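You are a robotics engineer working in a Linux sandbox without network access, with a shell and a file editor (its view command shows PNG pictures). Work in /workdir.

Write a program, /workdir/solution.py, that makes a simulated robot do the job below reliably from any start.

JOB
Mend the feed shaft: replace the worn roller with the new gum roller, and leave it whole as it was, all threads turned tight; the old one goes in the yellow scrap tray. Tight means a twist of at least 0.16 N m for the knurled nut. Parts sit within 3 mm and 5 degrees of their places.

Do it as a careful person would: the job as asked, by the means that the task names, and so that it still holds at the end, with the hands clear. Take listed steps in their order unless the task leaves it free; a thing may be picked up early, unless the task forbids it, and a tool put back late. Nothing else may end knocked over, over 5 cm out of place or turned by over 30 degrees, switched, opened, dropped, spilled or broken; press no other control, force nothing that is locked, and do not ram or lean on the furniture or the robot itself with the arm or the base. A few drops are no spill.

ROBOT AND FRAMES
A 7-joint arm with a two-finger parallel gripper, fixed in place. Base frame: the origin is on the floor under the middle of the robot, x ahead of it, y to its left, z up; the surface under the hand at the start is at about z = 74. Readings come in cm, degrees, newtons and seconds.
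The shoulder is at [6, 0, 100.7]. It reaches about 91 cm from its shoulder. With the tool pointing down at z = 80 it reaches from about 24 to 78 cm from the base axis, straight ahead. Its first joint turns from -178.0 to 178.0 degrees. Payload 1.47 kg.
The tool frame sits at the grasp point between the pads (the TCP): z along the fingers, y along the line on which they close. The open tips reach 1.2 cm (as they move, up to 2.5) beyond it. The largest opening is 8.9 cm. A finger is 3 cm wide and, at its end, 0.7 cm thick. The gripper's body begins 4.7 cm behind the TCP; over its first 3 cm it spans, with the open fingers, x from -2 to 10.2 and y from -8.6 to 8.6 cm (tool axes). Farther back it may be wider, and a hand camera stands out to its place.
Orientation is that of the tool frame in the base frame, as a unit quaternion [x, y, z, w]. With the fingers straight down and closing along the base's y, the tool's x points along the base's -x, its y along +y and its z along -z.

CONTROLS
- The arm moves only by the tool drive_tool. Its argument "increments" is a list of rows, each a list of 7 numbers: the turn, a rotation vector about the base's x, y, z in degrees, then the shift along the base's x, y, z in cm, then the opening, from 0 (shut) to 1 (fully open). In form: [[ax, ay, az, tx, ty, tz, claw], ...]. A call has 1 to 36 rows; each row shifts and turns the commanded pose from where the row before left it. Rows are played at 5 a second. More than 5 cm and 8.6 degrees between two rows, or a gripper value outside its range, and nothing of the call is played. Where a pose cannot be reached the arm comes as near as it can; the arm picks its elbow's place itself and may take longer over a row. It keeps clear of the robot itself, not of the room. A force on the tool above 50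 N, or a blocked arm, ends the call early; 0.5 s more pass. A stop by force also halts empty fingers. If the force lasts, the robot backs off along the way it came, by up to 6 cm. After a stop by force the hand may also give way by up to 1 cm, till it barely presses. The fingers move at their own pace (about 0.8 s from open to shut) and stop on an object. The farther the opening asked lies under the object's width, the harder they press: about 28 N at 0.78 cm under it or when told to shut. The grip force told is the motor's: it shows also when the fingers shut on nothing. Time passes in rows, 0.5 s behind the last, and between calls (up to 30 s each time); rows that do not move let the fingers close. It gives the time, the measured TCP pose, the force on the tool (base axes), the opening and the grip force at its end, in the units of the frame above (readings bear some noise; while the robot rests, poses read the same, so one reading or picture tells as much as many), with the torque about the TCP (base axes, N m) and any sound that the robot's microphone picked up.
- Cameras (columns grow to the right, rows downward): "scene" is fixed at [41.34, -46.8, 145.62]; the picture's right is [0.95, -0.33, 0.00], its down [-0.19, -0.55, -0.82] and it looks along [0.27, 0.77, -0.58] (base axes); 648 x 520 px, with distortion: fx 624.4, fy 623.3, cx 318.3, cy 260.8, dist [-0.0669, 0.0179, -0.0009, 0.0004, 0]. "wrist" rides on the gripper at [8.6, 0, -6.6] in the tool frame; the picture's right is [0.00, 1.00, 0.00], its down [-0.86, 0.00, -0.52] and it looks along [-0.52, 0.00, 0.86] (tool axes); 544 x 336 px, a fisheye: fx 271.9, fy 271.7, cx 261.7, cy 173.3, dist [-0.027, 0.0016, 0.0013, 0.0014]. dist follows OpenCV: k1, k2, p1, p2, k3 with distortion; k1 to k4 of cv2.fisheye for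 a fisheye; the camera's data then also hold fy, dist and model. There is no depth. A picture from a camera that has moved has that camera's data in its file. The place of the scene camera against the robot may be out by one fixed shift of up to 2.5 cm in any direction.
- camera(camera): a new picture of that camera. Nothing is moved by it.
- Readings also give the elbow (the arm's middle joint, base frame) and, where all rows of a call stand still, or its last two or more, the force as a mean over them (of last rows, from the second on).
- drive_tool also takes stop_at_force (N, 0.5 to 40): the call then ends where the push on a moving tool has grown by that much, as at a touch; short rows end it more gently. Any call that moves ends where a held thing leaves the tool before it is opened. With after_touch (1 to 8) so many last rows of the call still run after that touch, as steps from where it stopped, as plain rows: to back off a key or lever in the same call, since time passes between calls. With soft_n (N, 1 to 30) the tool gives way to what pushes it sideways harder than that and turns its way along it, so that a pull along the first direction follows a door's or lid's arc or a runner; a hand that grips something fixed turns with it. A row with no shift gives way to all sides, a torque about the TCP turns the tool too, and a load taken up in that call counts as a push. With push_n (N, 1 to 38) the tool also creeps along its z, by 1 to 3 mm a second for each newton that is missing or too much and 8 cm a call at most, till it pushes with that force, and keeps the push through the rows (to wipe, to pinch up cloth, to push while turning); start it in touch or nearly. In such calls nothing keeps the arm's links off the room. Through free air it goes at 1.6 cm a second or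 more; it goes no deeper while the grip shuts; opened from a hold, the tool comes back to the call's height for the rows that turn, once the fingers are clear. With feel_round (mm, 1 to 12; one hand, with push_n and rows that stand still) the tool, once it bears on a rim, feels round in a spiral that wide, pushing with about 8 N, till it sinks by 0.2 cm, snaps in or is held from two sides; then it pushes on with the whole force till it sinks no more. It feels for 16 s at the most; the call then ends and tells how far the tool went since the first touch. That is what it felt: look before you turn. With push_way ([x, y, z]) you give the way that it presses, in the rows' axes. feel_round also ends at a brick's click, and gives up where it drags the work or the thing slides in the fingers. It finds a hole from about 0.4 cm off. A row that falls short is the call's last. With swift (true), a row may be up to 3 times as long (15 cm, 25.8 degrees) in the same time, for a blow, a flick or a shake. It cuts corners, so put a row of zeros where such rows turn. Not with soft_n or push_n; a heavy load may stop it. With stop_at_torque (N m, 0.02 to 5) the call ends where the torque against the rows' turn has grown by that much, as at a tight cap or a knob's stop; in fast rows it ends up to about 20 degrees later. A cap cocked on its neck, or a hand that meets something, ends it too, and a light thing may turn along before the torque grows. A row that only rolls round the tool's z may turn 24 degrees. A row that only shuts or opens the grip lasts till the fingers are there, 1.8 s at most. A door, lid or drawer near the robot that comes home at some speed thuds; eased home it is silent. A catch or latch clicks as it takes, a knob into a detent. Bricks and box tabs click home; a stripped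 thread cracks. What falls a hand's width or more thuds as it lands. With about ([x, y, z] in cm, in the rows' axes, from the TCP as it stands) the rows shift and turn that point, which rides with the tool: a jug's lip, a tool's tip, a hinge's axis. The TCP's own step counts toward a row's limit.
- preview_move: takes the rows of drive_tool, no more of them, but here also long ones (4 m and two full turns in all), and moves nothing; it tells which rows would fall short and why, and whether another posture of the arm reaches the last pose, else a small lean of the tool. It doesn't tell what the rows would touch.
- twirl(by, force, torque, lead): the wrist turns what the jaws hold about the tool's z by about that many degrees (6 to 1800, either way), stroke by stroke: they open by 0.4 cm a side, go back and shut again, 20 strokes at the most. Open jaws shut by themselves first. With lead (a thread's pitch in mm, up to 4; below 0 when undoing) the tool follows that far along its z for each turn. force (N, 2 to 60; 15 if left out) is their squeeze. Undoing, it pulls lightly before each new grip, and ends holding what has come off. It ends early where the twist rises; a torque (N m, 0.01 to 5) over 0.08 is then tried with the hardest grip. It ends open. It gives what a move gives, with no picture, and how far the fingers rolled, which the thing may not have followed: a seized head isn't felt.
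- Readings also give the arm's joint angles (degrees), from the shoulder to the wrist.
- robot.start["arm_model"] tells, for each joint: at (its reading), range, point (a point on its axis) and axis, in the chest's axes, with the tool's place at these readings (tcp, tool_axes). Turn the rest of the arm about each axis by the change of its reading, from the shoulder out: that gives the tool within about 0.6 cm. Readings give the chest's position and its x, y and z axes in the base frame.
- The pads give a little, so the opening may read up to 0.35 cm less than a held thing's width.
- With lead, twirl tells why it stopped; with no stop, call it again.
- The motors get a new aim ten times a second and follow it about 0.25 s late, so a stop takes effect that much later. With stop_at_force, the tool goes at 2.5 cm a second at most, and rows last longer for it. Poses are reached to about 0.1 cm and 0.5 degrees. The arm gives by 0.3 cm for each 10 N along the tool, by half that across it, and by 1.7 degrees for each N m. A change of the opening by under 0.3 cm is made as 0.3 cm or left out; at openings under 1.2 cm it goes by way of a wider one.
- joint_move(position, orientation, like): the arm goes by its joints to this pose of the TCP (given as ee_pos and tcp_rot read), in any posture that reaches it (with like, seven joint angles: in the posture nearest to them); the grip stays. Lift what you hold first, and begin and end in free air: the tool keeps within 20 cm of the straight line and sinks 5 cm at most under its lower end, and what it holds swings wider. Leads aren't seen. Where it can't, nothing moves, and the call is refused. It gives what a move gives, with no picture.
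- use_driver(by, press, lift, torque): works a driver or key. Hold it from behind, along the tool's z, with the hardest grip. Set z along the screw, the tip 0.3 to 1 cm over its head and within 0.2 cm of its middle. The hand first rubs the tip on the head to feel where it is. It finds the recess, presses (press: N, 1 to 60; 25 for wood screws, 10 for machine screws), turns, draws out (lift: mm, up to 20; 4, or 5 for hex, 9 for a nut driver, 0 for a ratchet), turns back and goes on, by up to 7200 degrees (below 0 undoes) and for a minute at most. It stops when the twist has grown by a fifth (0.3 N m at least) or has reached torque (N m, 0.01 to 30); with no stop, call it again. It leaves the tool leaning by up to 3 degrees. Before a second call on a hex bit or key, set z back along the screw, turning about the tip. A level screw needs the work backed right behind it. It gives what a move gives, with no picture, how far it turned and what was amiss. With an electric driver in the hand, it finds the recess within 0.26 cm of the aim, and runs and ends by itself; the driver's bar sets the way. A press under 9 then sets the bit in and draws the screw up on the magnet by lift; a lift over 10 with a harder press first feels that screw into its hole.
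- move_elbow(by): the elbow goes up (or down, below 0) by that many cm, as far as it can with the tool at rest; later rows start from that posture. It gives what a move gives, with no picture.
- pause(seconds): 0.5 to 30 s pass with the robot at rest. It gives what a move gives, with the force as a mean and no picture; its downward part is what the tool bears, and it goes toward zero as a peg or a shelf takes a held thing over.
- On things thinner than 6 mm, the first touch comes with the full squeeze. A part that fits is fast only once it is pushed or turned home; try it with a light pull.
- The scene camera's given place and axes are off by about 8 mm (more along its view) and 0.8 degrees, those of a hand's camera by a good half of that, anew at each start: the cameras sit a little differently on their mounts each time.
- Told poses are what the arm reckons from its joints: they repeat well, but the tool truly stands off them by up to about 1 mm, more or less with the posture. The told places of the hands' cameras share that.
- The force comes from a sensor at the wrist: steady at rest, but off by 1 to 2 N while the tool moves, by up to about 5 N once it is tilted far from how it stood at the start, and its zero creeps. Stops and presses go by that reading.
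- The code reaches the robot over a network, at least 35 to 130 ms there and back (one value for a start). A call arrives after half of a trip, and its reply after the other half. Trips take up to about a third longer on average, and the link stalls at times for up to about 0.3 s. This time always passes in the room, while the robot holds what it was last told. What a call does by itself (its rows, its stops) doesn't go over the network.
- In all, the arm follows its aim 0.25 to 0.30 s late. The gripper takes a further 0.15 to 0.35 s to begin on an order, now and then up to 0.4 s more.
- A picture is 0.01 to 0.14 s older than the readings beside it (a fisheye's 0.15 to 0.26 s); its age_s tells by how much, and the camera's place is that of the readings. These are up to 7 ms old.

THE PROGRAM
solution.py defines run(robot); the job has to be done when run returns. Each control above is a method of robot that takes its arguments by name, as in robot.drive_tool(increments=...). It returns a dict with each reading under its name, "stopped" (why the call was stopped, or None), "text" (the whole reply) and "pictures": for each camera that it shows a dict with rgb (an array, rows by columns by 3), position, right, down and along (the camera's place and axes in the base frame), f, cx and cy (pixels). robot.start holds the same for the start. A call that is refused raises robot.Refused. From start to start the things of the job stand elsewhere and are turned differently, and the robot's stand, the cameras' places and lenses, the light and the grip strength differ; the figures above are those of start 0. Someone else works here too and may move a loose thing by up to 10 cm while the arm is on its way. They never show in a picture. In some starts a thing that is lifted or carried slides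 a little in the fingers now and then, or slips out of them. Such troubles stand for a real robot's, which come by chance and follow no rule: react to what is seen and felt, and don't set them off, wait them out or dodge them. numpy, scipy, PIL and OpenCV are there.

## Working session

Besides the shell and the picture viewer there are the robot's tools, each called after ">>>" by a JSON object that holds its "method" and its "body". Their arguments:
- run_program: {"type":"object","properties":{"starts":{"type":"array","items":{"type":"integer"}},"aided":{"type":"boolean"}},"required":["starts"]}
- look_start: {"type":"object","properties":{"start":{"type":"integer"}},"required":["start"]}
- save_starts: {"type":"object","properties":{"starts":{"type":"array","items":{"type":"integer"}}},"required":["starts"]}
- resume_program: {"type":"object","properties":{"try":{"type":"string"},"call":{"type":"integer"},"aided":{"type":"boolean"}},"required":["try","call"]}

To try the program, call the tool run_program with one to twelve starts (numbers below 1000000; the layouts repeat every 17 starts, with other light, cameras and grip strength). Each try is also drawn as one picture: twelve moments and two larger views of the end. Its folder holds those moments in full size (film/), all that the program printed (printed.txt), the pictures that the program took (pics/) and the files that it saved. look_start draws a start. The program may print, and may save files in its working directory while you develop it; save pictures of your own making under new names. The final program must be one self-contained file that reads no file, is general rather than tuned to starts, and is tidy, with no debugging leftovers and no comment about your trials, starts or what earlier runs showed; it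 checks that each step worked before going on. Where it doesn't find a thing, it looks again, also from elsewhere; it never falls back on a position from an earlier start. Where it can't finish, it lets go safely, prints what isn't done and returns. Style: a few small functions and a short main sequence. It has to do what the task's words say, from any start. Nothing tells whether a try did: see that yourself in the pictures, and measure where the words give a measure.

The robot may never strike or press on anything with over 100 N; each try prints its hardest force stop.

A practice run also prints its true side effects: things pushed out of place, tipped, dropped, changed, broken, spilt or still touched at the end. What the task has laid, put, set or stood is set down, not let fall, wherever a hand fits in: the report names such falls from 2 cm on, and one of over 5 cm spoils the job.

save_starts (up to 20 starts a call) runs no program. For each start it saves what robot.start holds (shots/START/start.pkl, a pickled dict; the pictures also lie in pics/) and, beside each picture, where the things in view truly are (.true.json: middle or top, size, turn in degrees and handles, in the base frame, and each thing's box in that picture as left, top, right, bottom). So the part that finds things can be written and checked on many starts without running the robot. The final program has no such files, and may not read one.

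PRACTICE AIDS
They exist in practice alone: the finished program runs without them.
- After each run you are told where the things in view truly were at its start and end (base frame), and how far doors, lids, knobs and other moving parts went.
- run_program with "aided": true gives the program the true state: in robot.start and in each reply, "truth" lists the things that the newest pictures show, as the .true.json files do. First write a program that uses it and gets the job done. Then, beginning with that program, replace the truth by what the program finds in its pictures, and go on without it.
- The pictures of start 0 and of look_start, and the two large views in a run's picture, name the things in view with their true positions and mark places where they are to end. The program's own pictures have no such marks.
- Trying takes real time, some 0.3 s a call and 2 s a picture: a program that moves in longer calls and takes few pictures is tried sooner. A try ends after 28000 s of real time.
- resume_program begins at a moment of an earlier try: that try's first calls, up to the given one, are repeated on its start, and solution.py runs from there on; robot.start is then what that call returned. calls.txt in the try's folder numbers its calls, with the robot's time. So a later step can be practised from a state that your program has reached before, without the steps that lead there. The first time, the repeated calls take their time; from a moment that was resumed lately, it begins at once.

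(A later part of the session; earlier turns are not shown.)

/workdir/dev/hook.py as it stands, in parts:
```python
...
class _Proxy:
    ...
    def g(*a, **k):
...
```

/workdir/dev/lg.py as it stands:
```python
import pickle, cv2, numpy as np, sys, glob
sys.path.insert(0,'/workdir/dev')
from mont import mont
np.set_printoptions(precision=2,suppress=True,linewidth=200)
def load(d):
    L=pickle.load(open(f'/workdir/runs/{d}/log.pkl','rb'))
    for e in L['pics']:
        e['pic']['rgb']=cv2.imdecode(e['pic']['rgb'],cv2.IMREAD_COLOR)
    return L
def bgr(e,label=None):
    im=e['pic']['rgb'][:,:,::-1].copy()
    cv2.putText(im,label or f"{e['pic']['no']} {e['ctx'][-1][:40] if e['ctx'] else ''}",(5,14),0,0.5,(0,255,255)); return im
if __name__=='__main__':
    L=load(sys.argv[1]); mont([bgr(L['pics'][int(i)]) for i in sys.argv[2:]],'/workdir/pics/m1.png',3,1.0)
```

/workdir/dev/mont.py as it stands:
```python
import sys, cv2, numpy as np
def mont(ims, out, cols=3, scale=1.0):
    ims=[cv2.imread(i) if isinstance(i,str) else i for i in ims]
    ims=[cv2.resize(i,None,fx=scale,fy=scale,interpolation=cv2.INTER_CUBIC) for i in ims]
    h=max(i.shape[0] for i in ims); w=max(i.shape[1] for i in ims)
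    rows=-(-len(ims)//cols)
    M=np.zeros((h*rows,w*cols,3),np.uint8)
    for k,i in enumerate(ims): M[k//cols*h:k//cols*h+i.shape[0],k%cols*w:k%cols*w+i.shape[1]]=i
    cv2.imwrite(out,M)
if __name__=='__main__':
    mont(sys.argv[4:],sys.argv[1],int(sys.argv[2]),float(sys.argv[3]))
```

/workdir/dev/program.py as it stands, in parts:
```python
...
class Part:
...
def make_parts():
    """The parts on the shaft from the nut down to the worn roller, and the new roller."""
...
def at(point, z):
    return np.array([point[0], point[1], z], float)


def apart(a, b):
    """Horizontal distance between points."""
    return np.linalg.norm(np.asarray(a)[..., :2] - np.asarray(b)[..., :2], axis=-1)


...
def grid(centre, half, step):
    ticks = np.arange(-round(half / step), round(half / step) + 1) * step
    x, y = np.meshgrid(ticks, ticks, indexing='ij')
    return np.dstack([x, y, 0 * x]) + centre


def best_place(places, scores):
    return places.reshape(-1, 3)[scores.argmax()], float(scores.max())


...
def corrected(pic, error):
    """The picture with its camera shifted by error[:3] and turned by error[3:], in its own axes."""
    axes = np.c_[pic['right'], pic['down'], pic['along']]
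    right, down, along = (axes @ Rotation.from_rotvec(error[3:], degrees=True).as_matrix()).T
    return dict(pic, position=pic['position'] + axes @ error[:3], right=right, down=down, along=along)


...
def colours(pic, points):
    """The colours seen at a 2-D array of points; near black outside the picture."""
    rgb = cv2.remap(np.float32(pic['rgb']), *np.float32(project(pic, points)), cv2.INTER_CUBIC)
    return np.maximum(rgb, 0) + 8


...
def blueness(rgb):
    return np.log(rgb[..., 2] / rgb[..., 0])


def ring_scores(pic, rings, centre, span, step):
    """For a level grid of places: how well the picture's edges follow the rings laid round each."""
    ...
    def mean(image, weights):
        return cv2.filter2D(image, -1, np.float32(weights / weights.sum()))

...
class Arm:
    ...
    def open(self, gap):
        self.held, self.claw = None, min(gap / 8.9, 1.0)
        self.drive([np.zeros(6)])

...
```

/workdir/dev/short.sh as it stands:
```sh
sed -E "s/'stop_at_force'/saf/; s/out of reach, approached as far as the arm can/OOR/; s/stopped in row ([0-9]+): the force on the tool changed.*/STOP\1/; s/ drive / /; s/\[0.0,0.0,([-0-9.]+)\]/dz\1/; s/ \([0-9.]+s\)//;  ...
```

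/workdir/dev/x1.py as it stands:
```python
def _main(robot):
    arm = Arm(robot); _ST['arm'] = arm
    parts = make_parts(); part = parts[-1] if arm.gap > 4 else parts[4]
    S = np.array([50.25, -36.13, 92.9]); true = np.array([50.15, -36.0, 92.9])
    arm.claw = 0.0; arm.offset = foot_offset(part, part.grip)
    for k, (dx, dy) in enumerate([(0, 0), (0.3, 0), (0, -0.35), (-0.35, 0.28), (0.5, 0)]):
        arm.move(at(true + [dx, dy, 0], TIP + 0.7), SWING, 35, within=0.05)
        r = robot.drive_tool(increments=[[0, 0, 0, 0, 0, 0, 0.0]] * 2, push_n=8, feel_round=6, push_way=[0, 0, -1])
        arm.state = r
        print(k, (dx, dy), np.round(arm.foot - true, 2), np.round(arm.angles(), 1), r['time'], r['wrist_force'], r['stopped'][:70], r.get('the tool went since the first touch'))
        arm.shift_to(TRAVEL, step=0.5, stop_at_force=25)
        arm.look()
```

>>> {"method": "resume_program", "body": {"try": "012_start30", "call": 126, "aided": true}}

```text
start 30: the program ran to its end; ended at 420 s after 2 calls; force stops 0; side effects: fs roller1 is still touched; picture: runs/014_start30/film.png
truly, at the start (base frame, cm): shaft bearing middle [50.2, -36.0, 78.5], turned -135.0 degrees; brass spacer middle [50.2, -36.0, 79.9], turned -135.0 degrees; gum roller middle [36.0, -41.1, 75.4], turned 61.0 degrees; grooved pulley middle [50.2, -36.0, 84.4], turned -135.0 degrees; gum roller middle [50.2, -36.0, 86.7], turned -135.0 degrees; shaft bearing middle [50.2, -36.0, 88.6], turned -135.0 degrees; timing pulley middle [50.2, -36.0, 90.2], turned -135.0 degrees; knurled nut middle [50.2, -36.0, 92.0], turned -135.0 degrees; worn roller middle [50.2, -36.0, 82.1], turned -135.0 degrees; yellow scrap tray top [69.3, -18.4, 74.4], turned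 -135.0 degrees
truly, at the end (base frame, cm): shaft bearing middle [50.2, -36.1, 78.5], turned -136.0 degrees; brass spacer middle [50.2, -36.1, 79.9], turned -136.0 degrees; gum roller middle [50.2, -36.0, 87.0], turned 76.0 degrees; grooved pulley middle [42.8, -48.2, 74.9], turned -153.0 degrees; gum roller middle [39.8, -21.1, 75.4], turned -129.0 degrees; shaft bearing middle [47.3, -24.1, 74.5], turned -127.0 degrees; timing pulley middle [33.8, -27.1, 75.0], turned -141.0 degrees; knurled nut middle [41.2, -30.2, 74.7], turned 40.0 degrees; worn roller middle [70.1, -18.0, 75.8], turned -116.0 degrees; yellow scrap tray top [69.4, -18.4, 74.4], turned -135.0 degrees; leaflet middle [62.2, -57.2, 87.3], turned -153.0 degrees; scrap tray middle [69.4, -18.4, 75.7], turned -135.0 degrees
CRASH TypeError("'NoneType' object is not subscriptable")
```

>>> {"method": "resume_program", "body": {"try": "012_start30", "call": 177, "aided": true}}

```text
start 30: the program ran to its end; ended at 497 s after 2 calls; force stops 0; side effects: none; picture: runs/015_start30/film.png
truly, at the start (base frame, cm): shaft bearing middle [50.2, -36.0, 78.5], turned -135.0 degrees; brass spacer middle [50.2, -36.0, 79.9], turned -135.0 degrees; gum roller middle [36.0, -41.1, 75.4], turned 61.0 degrees; grooved pulley middle [50.2, -36.0, 84.4], turned -135.0 degrees; gum roller middle [50.2, -36.0, 86.7], turned -135.0 degrees; shaft bearing middle [50.2, -36.0, 88.6], turned -135.0 degrees; timing pulley middle [50.2, -36.0, 90.2], turned -135.0 degrees; knurled nut middle [50.2, -36.0, 92.0], turned -135.0 degrees; worn roller middle [50.2, -36.0, 82.1], turned -135.0 degrees; yellow scrap tray top [69.3, -18.4, 74.4], turned -135.0 degrees
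truly, at the end (base frame, cm): shaft bearing middle [50.2, -36.1, 78.5], turned -136.0 degrees; brass spacer middle [50.2, -36.1, 79.9], turned -136.0 degrees; gum roller middle [34.5, -47.6, 75.4], turned 174.0 degrees; grooved pulley middle [42.8, -48.2, 74.9], turned -153.0 degrees; gum roller middle [39.8, -21.1, 75.4], turned -129.0 degrees; shaft bearing middle [47.3, -24.1, 74.5], turned -127.0 degrees; timing pulley middle [33.8, -27.1, 75.0], turned -141.0 degrees; knurled nut middle [41.2, -30.2, 74.7], turned 40.0 degrees; worn roller middle [70.1, -18.0, 75.8], turned -116.0 degrees; yellow scrap tray top [69.4, -18.4, 74.4], turned -135.0 degrees; leaflet middle [62.2, -57.2, 87.3], turned -153.0 degrees; scrap tray middle [69.4, -18.4, 75.7], turned -135.0 degrees
CRASH TypeError("'NoneType' object is not subscriptable")
```

```bash
cd /workdir && head -3 runs/014_start30/log.txt | cut -c1-400; head -3 runs/015_start30/log.txt | cut -c1-400; sed -i "s/r\['stopped'\]\[:70\]/str(r['stopped'])[:70]/" dev/x1.py; cat dev/program.py dev/hook.py dev/x1.py > solution.py
```

```text
#1 t409.9 drive 2r [-0.15,0.12,-0.98]  foot[50.12,-35.99,93.6] lean-0.0,34.8 F[0.0,-1.1,-0.8] w4.6 q[-30,6,-18,118,46,43,96]  
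#2 t420.4 drive 2r [0.0,0.0,0.0] {'push_n': 8,'feel_round': 6,'push_way': [0,0,-1]} foot[50.03,-35.99,85.6] lean-0.0,34.8 F[-0.33,-1.05,0.31] w4.6 q[-31,14,-16,121,58,37,83]  {'the tool went since the first touch': [-0.09, 0.03, -5.32]}
Traceback (most recent call last):
#1 t479.3 drive 4r [0.23,0.21,-12.1]  foot[50.11,-35.99,93.58] lean0.1,35.0 F[-0.1,-0.8,0.0] w0.0 q[-28,7,-20,118,46,43,96]  
#2 t497.2 drive 2r [0.0,0.0,0.0] {'push_n': 8,'feel_round': 6,'push_way': [0,0,-1]} foot[49.59,-35.83,92.17] lean0.3,34.7 F[-5.28,1.48,7.82] w0.0 q[-28,7,-20,119,48,42,94]  {'the tool went since the first touch': [-0.52, 0.16, -0.37]}
Traceback (most recent call last):
```

>>> {"method": "resume_program", "body": {"try": "012_start30", "call": 126, "aided": true}}

```text
start 30: the program ran to its end; ended at 505 s after 24 calls; force stops 0; side effects: fs roller1 is still touched; picture: runs/016_start30/film.png
truly, at the start (base frame, cm): shaft bearing middle [50.2, -36.0, 78.5], turned -135.0 degrees; brass spacer middle [50.2, -36.0, 79.9], turned -135.0 degrees; gum roller middle [36.0, -41.1, 75.4], turned 61.0 degrees; grooved pulley middle [50.2, -36.0, 84.4], turned -135.0 degrees; gum roller middle [50.2, -36.0, 86.7], turned -135.0 degrees; shaft bearing middle [50.2, -36.0, 88.6], turned -135.0 degrees; timing pulley middle [50.2, -36.0, 90.2], turned -135.0 degrees; knurled nut middle [50.2, -36.0, 92.0], turned -135.0 degrees; worn roller middle [50.2, -36.0, 82.1], turned -135.0 degrees; yellow scrap tray top [69.3, -18.4, 74.4], turned -135.0 degrees
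truly, at the end (base frame, cm): shaft bearing middle [50.2, -36.1, 78.5], turned -136.0 degrees; brass spacer middle [50.2, -36.1, 79.9], turned -136.0 degrees; gum roller middle [50.2, -36.0, 95.9], turned 82.0 degrees; grooved pulley middle [42.8, -48.2, 74.9], turned -153.0 degrees; gum roller middle [39.8, -21.1, 75.4], turned -129.0 degrees; shaft bearing middle [47.3, -24.1, 74.5], turned -127.0 degrees; timing pulley middle [33.8, -27.1, 75.0], turned -141.0 degrees; knurled nut middle [41.2, -30.2, 74.7], turned 40.0 degrees; worn roller middle [70.1, -18.0, 75.8], turned -116.0 degrees; yellow scrap tray top [69.4, -18.4, 74.4], turned -135.0 degrees; leaflet middle [62.2, -57.2, 87.3], turned -153.0 degrees; scrap tray middle [69.4, -18.4, 75.7], turned -135.0 degrees
0 (0, 0) [-0.05  0.04 -7.33] [ 5.8 34.8] 423.6 [0.1, -1.1, -0.4] None [-0.03, 0.04, -5.28]
1 (0.3, 0) [-0.12  0.02 -7.3 ] [ 6.3 35.7] 442.7 [0.0, -1.0, -0.2] None [-0.44, 0.01, -7.28]
2 (0, -0.35) [-0.09  0.   -7.23] [ 4.9 34.9] 462.0 [0.0, -1.6, 0.0] None [-0.12, 0.35, -7.21]
3 (-0.35, 0.28) [-0.12 -0.01 -7.3 ] [ 5.5 35. ] 481.1 [-0.1, -1.1, -0.2] None [0.17, -0.27, -7.27]
4 (0.5, 0) [-0.13  0.04 -7.3 ] [ 6.  34.9] 500.0 [0.1, -1.1, -0.3] None [-0.65, 0.07, -7.27]
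```

```bash
cd /workdir && for s in 19 27 30 17; do echo "== $s"; grep "search_tray  ->" runs/012_start$s/log.txt | head -1; awk '/>> scrap/{f=1} /bring new/{f=0} f' runs/012_start$s/log.txt | sh dev/short.sh 118 | tail -n 7| grep -v "^>"; done; python3 - <<'EOF'
import re,numpy as np
for s in (30,24,19,27):
    T=open(f'/workdir/runs/012_start{s}/log.txt').read().split('> bring new')[0].split('\n')
    r=[(round(float(np.hypot(*eval(re.search(r' F(\[.*?\])',l)[1])[:2])),1),l.split()[0],re.search(r' w([0-9.]+)',l)[1]) for l in T if ' F[' in l]
    print(s,sorted(r,reverse=True)[:4])
EOF
python3 - <<'EOF'
import sys; sys.path.insert(0,'/workdir/dev')
from lg import *
for s in (30,24):
    L=load(f'012_start{s}')
    print([(e['call'],t['yaw']) for e in L['pics'][:16] for t in (e['truth'] or []) if t['name']=='brass spacer' or t['name']=='shaft bearing' and t['centre'][2]==78.5])
ims=[]
for s in (19,27,30):
    L=load(f'012_start{s}'); ims+=[bgr(e) for e in L['pics'] if e['ctx'] and e['ctx'][-1].startswith('scrap')][:1]
mont(ims,'/workdir/pics/m1.png',3,1.0)
EOF
```

```text
== 19
  = search_tray  -> [67.11, 21.57, 74.4] (0.0s)
#111 camera pic13 [([67.4, 22.0, 84.4], 0)]
  = over_tray pic13 [67.41, 22.21, 74.4] -> True
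#112 t380.9 2r [-0.04,0.05,-4.02]  foot[67.39,22.25,79.02] lean-0.0,34.9 F[2.4,0.5,-1.0] w4.56 q[-12,37,30,106,28,22,1
#113 t385.9 23r dz-5.62 {saf: 3} foot[67.43,22.28,74.38] lean-0.0,34.9 F[2.2,0.4,-0.2] w4.56 q[-12,43,30,105,28,18,97]
#114 t387.1 1r dz0.0  foot[67.43,22.28,74.38] lean-0.0,34.9 F[2.25,0.61,-0.62] w5.56 q[-12,43,30,105,28,18,97]
#115 t388.2 2r dz7.62  foot[67.42,22.27,82.1] lean-0.1,34.9 F[1.7,1.0,-0.4] w5.56 q[-11,33,29,106,29,26,102]
== 27
  = search_tray  -> [67.46, 26.38, 74.4] (0.0s)
#109 camera pic13 [([67.7, 27.2, 84.4], 0)]
  = over_tray pic13 [67.72, 27.03, 74.4] -> True
#110 t372.8 2r [-0.01,-0.0,-3.99]  foot[67.73,26.96,78.9] lean-0.0,35.0 F[0.8,-0.1,-0.7] w4.59 q[-4,40,26,100,28,25,10
#111 t377.5 22r dz-5.5 {saf: 3} foot[67.78,27.02,74.4] lean-0.0,35.0 F[-0.6,-0.2,-0.2] w4.59 q[-5,46,28,99,28,21,98] S
#112 t379.4 1r dz0.0  foot[67.63,27.08,74.32] lean-0.0,35.0 F[-0.04,0.04,-0.69] w5.55 q[-5,46,28,99,28,20,98]
#113 t380.6 2r dz7.68  foot[67.71,27.01,81.99] lean-0.0,35.0 F[0.4,-0.2,-0.7] w5.55 q[-4,36,26,100,28,28,103]
== 30
  = search_tray  -> [69.5, -18.38, 74.4] (0.0s)
#108 camera pic13 [([70.1, -18.0, 84.4], 0)]
  = over_tray pic13 [70.11, -18.04, 74.4] -> True
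#109 t382.0 2r [0.0,0.02,-4.05]  foot[70.09,-18.03,78.93] lean0.1,35.0 F[-0.2,-1.1,-0.3] w4.52 q[-24,36,4,100,51,32,87
#110 t386.9 23r dz-5.53 {saf: 3} foot[70.13,-18.05,74.43] lean0.1,35.0 F[0.5,-1.0,0.5] w4.52 q[-26,41,6,98,55,28,82] S
#111 t388.2 1r dz0.0  foot[70.12,-18.04,74.42] lean0.1,35.0 F[0.07,-0.98,0.37] w5.64 q[-26,41,6,98,55,28,82]
#112 t389.4 2r dz7.58  foot[70.12,-18.04,82.0] lean0.1,35.0 F[0.1,-1.1,0.3] w5.64 q[-23,32,2,100,49,35,90]
== 17
  = search_tray  -> [66.93, 46.42, 74.4] (0.0s)
#111 camera pic13 [([67.0, 47.3, 84.5], 0)]
  = over_tray pic13 [67.02, 47.11, 74.4] -> True
#112 t381.7 2r [0.04,-0.06,-4.05]  foot[67.12,47.16,79.02] lean-0.1,35.3 F[-0.8,0.9,0.7] w4.56 q[9,62,38,67,-5,36,123]
#113 t386.7 23r dz-5.62 {saf: 3} foot[67.15,47.07,74.4] lean-0.0,35.3 F[-0.8,1.0,1.8] w4.56 q[10,67,36,66,-4,33,121] S
#114 t387.9 1r dz0.0  foot[67.09,47.14,74.39] lean-0.0,35.3 F[-0.92,1.16,1.43] w5.59 q[10,67,36,66,-4,33,121]
#115 t389.0 2r dz7.61  foot[67.13,47.12,82.03] lean-0.1,35.3 F[-1.0,1.0,1.1] w5.59 q[10,59,37,67,-2,39,124]
30 [(1.3, '#44', '4.16'), (1.3, '#23', '3.16'), (1.2, '#59', '3.16'), (1.2, '#104', '4.52')]
24 [(1.9, '#101', '3.68'), (1.8, '#103', '3.68'), (1.6, '#68', '4.76'), (1.6, '#67', '4.76')]
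19 [(2.8, '#95', '3.67'), (2.8, '#109', '4.56'), (2.6, '#93', '3.67'), (2.5, '#92', '3.67')]
27 [(1.6, '#96', '3.66'), (1.6, '#2', '8.88'), (1.4, '#97', '4.62'), (1.3, '#93', '3.66')]
[(3, -135.0), (3, -135.0), (5, -135.0), (5, -135.0), (7, -135.0), (7, -135.0), (9, -135.0), (9, -135.0), (11, -135.0), (11, -135.0), (13, -135.0), (13, -135.0), (15, -135.0), (15, -135.0), (17, -135.0), (17, -135.0), (33, -135.0), (33, -135.0), (48, -135.0), (48, -135.0), (63, -135.0), (63, -135.0), (78, -136.0), (78, -136.0), (93, -136.0), (93, -136.0), (108, -136.0), (108, -136.0), (116, -136.0), (116, -136.0), (118, -136.0), (118, -136.0)]
[(3, -135.0), (3, -135.0), (5, -135.0), (5, -135.0), (7, -135.0), (7, -135.0), (9, -135.0), (9, -135.0), (11, -135.0), (11, -135.0), (13, -135.0), (13, -135.0), (15, -135.0), (15, -135.0), (17, -135.0), (17, -135.0), (33, -135.0), (33, -135.0), (50, -135.0), (50, -135.0), (60, -135.0), (60, -135.0), (75, -135.0), (75, -135.0), (90, -135.0), (90, -135.0), (105, -135.0), (105, -135.0), (120, -135.0), (120, -135.0), (131, -135.0), (131, -135.0)]
```

View /workdir/pics/m1.png

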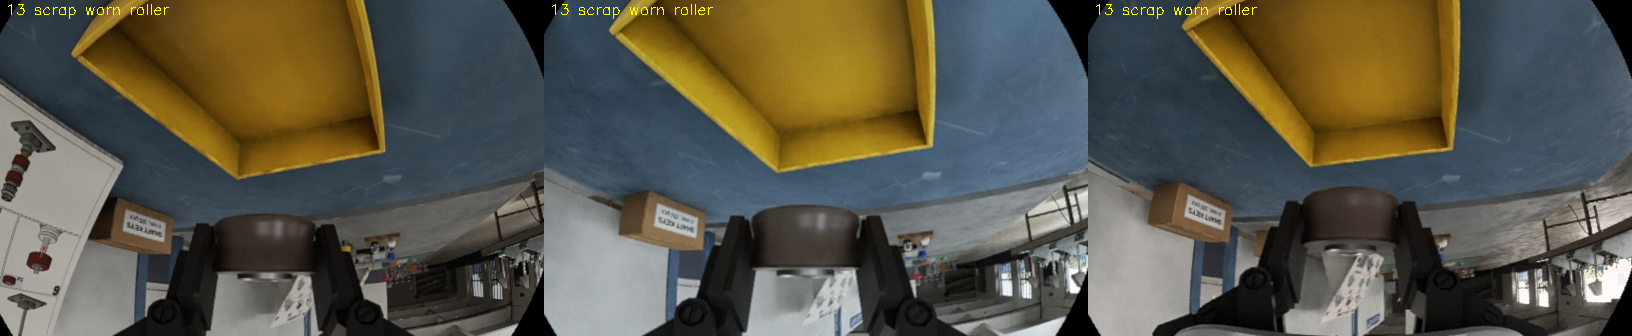

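```bash
cd /workdir && cat > dev/t6.py <<'EOF'
import sys; sys.path.insert(0,'/workdir/dev')
from lg import *
import program as P, glob, os
from collections import defaultdict
parts=P.make_parts()
true=defaultdict(list); false=defaultdict(list); sur=[]; cross=defaultdict(list)
def surround(pic,part,top):
    sq=P.grid(P.at(top,P.TABLE),part.width/2+2.2,0.2); b=P.blueness(P.colours(pic,sq))
    ref=np.percentile(P.blueness(P.colours(pic,P.grid(P.at(S,P.TABLE),30,1))),80)
    return np.mean(b[abs(P.apart(sq,top)-part.width/2-1.8)<0.3]>ref-0.25)
for d in sorted(glob.glob('/workdir/runs/01[12]_start*')):
    L=load(os.path.basename(d)); S=L['bench']['shaft']; err=L['pics'][-1]['err']
    n=0
    for e in L['pics'][2:]:
        if not(e['ctx'] and e['ctx'][-1].startswith('overview')): continue
        n+=1
        if n>2: break
        pic=P.corrected(e['pic'],err)
        loose=[t for t in e['truth'] if 'centre' in t and t['centre'][2]<77 and 'tray' not in t['name']]
        for p in parts[:6]:
            places,sc=P.ring_scores(pic,p.rings,P.at(S,P.TABLE+p.height),45,0.15)
            for t in loose:
                m=P.apart(places,t['centre'])<1.0
                if p.name in t['name']: true[p.name].append(round(float(sc[m].max()),2)); sur.append(surround(pic,p,np.array(t['centre'])))
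                else: cross[p.name,t['name']].append(float(sc[m].max()))
                sc[P.apart(places,t['centre'])<3]=0
            sc[P.apart(places,S)<3]=0
            for k in range(10):
                top,s=P.best_place(places,sc); su=surround(pic,p,top)
                if su>0.4 or P.apart(top,S)<8: false[p.name].append((round(s,2),round(float(P.apart(top,S))))); break
                sc[P.apart(places,top)<1.5]=0
for k in true: print(k,'true',sorted(true[k])[:8],'false',sorted(false[k])[::-1][:5])
print(np.sort(sur)[:10]); print({k:round(max(v),2) for k,v in cross.items() if max(v)>0.3})
EOF
python3 dev/t6.py
```

```text
knurled nut true [0.11, 0.24, 0.35, 0.4, 0.41, 0.41, 0.41, 0.41] false [(0.29, 5), (0.26, 6), (0.25, 5), (0.24, 5), (0.24, 3)]
timing pulley true [0.19, 0.2, 0.27, 0.34, 0.39, 0.43, 0.45, 0.47] false [(0.26, 8), (0.24, 8), (0.23, 8), (0.23, 5), (0.23, 5)]
bearing true [0.03, 0.06, 0.21, 0.32, 0.33, 0.34, 0.34, 0.35] false [(0.3, 5), (0.28, 3), (0.26, 5), (0.21, 6), (0.2, 6)]
gum roller true [0.17, 0.43, 0.43, 0.44, 0.45, 0.45, 0.46, 0.47] false [(0.21, 5), (0.19, 5), (0.19, 5), (0.18, 8), (0.17, 5)]
grooved pulley true [0.07, 0.45, 0.5, 0.52, 0.52, 0.55] false [(0.26, 8), (0.24, 8), (0.24, 6), (0.21, 30), (0.21, 9)]
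worn roller true [0.42, 0.42, 0.43, 0.43, 0.44, 0.45, 0.46, 0.47] false [(0.21, 5), (0.19, 5), (0.19, 5), (0.18, 8), (0.17, 5)]
[0. 0. 0. 0. 0. 0. 0. 0. 0. 0.]
{('knurled nut', 'gum roller'): 0.44, ('knurled nut', 'grooved pulley'): 0.43, ('knurled nut', 'shaft bearing'): 0.39, ('knurled nut', 'timing pulley'): 0.31, ('knurled nut', 'worn roller'): 0.43, ('timing pulley', 'gum roller'): 0.46, ('timing pulley', 'grooved pulley'): 0.45, ('timing pulley', 'worn roller'): 0.41, ('bearing', 'gum roller'): 0.38, ('bearing', 'worn roller'): 0.37, ('gum roller', 'shaft bearing'): 0.31, ('gum roller', 'worn roller'): 0.48, ('grooved pulley', 'gum roller'): 0.36, ('grooved pulley', 'timing pulley'): 0.36, ('grooved pulley', 'knurled nut'): 0.31, ('grooved pulley', 'worn roller'): 0.33, ('worn roller', 'gum roller'): 0.51, ('worn roller', 'shaft bearing'): 0.31}
```

```bash
cd /workdir && cat > dev/t7.py <<'EOF'
import sys; sys.path.insert(0,'/workdir/dev')
from lg import *
import program as P, glob, os
from collections import defaultdict
parts=P.make_parts()
R=defaultdict(lambda: defaultdict(list))
for d in sorted(glob.glob('/workdir/runs/01[12]_start*')):
    L=load(os.path.basename(d)); S=L['bench']['shaft']; err=L['pics'][-1]['err']
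    for e in L['pics'][2:]:
        if not e['ctx']: continue
        kind=e['ctx'][-1].split()[0]
        if kind not in('overview','sight'): continue
        pic=P.corrected(e['pic'],err)
        for t in [t for t in e['truth'] if 'centre' in t and t['centre'][2]<77 and 'tray' not in t['name']]:
            if kind=='sight' and P.apart(t['centre'],e['foot'])>2: continue
            for p in parts[:6]:
                sc=np.array([P.ring_scores(pic,[r],P.at(t['centre'],t['centre'][2]+p.height/2 if p.name in t['name'] else P.TABLE+p.height),1.2,0.15 if kind=='overview' else 0.1)[1] for r in p.rings])
                a=sc.mean(0); g=np.exp(np.log(np.maximum(sc,0.02)).mean(0)); i=np.unravel_index(a.argmax(),a.shape)
                R[kind,p.name]['T' if p.name in t['name'] else 'X' if 'roller' not in p.name or 'roller' not in t['name'] else 'Y'].append((a.max(),g.max(),*sc[:,i[0],i[1]]))
for k in sorted(R):
    T=np.array(R[k]['T']); X=np.array(R[k]['X'])
    if not len(T): continue
    T=T[T[:,0]>0.3]
    print(k,len(T),'arith T>=%.2f X<=%.2f'%(T[:,0].min(),X[:,0].max()),'geo T>=%.2f X<=%.2f'%(T[:,1].min(),X[:,1].max()),'rings min',T[:,2:].min(0),'med',np.median(T[:,2:],0))
EOF
python3 dev/t7.py
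```

```text
('overview', 'bearing') 20 arith T>=0.32 X<=0.38 geo T>=0.32 X<=0.35 rings min [0.32 0.29 0.36 0.19] med [0.42 0.34 0.4  0.26]
('overview', 'grooved pulley') 5 arith T>=0.45 X<=0.37 geo T>=0.44 X<=0.35 rings min [0.36 0.53] med [0.48 0.57]
('overview', 'gum roller') 15 arith T>=0.42 X<=0.31 geo T>=0.42 X<=0.25 rings min [0.35 0.43 0.38] med [0.46 0.5  0.46]
('overview', 'knurled nut') 32 arith T>=0.35 X<=0.44 geo T>=0.31 X<=0.40 rings min [0.2  0.34] med [0.41 0.46]
('overview', 'timing pulley') 27 arith T>=0.33 X<=0.46 geo T>=0.32 X<=0.45 rings min [0.39 0.22] med [0.44 0.45]
('overview', 'worn roller') 32 arith T>=0.38 X<=0.31 geo T>=0.37 X<=0.25 rings min [0.4  0.38 0.27] med [0.52 0.5  0.34]
('sight', 'bearing') 34 arith T>=0.44 X<=0.38 geo T>=0.44 X<=0.32 rings min [0.42 0.46 0.45 0.35] med [0.53 0.5  0.51 0.42]
('sight', 'grooved pulley') 36 arith T>=0.44 X<=0.43 geo T>=0.44 X<=0.40 rings min [0.47 0.41] med [0.52 0.49]
('sight', 'gum roller') 76 arith T>=0.45 X<=0.37 geo T>=0.44 X<=0.32 rings min [0.42 0.49 0.31] med [0.53 0.56 0.46]
('sight', 'knurled nut') 34 arith T>=0.41 X<=0.53 geo T>=0.41 X<=0.53 rings min [0.4  0.39] med [0.49 0.43]
('sight', 'timing pulley') 34 arith T>=0.44 X<=0.45 geo T>=0.44 X<=0.42 rings min [0.42 0.45] med [0.49 0.51]
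```

```bash
cd /workdir && grep -h "REFUSED" runs/01*/log.txt | cut -c1-300; python3 - <<'EOF'
import pickle
s=pickle.load(open('/workdir/shots/4/start.pkl','rb')); print(s['joint angles'], s['ee_pos'])
EOF
sed -n 5,12p runs/012_start21/log.txt | sh dev/short.sh 150; awk '/bring knurled nut screw_on/{f=1} f' runs/012_start32/log.txt | tail -n 14 | sh dev/short.sh 260
```

```text
#1 joint_move REFUSED it found no way there; nothing moved
[-33.0, -11.6, -8.7, 106.6, -1.8, 84.9, 138.6] [36.5, -28.42, 110.45]
>>> unwind [66.5, -19.5, 74.0]
#1 joint_move REFUSED it found no way there; nothing moved
#2 t1.9 move_  {'by': 30} foot[32.04,0.48,119.3] lean-0.1,0.0 F[-0.3,-0.1,0.0] w8.88 q[-81,-56,32,107,30,120,135]  {'OOR': 'row 1'}
>>> overview [66.5, -19.5, 74.0] 10 11
#3 t4.2 8r [19.95,0.37,-22.7]  foot[51.96,0.79,96.63] lean-0.1,-0.1 F[0.1,-0.1,0.6] w8.88 q[-101,-56,75,114,54,88,141]
#4 t10.6 29r [0.03,0.06,-0.03]  foot[51.97,0.82,96.61] lean0.1,0.3 F[0.2,-0.2,0.2] w8.88 q[-86,-14,82,118,15,65,-12]
#5 t12.5 6r [8.39,-6.78,11.39]  foot[60.32,-6.01,108.03] lean-0.1,-30.4 F[0.2,0.1,0.2] w8.88 q[-76,-20,62,118,30,43,-20]
#6 camera pic0
#249 t597.3 16r dz-1.55 {saf: 5} foot[70.98,-5.06,92.28] lean0.2,0.4 F[0.7,0.5,0.9] w3.15 q[-12,39,12,65,-8,76,139] STOP16
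#250 t661.4 twirl  {'by': 1800,'force': 25,'torque': 0.25,'lead': 1.5} foot[71.07,-5.0,91.96] lean-0.0,0.2 F[0.08,0.32,0.11] w4.77 q[7,40,-19,66,13,76,149]  {'fingers rolled': 920.0, 'strokes': 6}
#251 camera pic35 [([71.0, -5.0, 92.5], 0)]
  = find_level pic35 knurled nut [71.12, -5.0, 92.9] 90.70 93.20 -> (91.70,0.43)
#252 t726.6 twirl  {'by': 1800,'force': 25,'torque': 0.25,'lead': 1.5} foot[71.09,-5.02,91.59] lean0.2,-0.6 F[0.57,-0.04,0.19] w4.77 q[11,42,-26,64,18,78,156]  {'fingers rolled': 910.0, 'strokes': 6}
#253 camera pic36 [([71.0, -5.0, 92.1], 0)]
  = find_level pic36 knurled nut [71.12, -5.0, 92.9] 90.70 93.20 -> (91.30,0.35)
#254 t764.4 twirl  {'by': 1800,'force': 25,'torque': 0.25,'lead': 1.5} foot[70.99,-4.93,91.46] lean0.4,-0.2 F[0.43,0.25,0.11] w4.77 q[3,40,-12,65,8,76,75] the twist at the wrist rose to the torque asked for {'fingers rolled': 309.0, 'strokes': 4}
#255 camera pic37 [([71.0, -5.0, 92.0], 0)]
  = find_level pic37 knurled nut [71.12, -5.0, 92.9] 90.70 93.20 -> (91.20,0.28)
> withdraw
#256 t765.8 1r dz0.0  foot[70.99,-4.93,91.46] lean0.4,-0.2 F[0.56,0.03,0.15] w5.76 q[3,40,-12,65,8,76,75]
#257 t766.7 1r dz3.14  foot[71.01,-5.02,94.67] lean0.3,-0.2 F[0.6,0.2,0.5] w5.76 q[3,40,-12,60,8,81,75]
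#258 t768.1 3r [-11.96,0.92,6.0]  foot[59.01,-4.02,100.67] lean0.3,-0.2 F[0.5,0.2,0.4] w5.76 q[8,11,-14,93,2,77,77]
```

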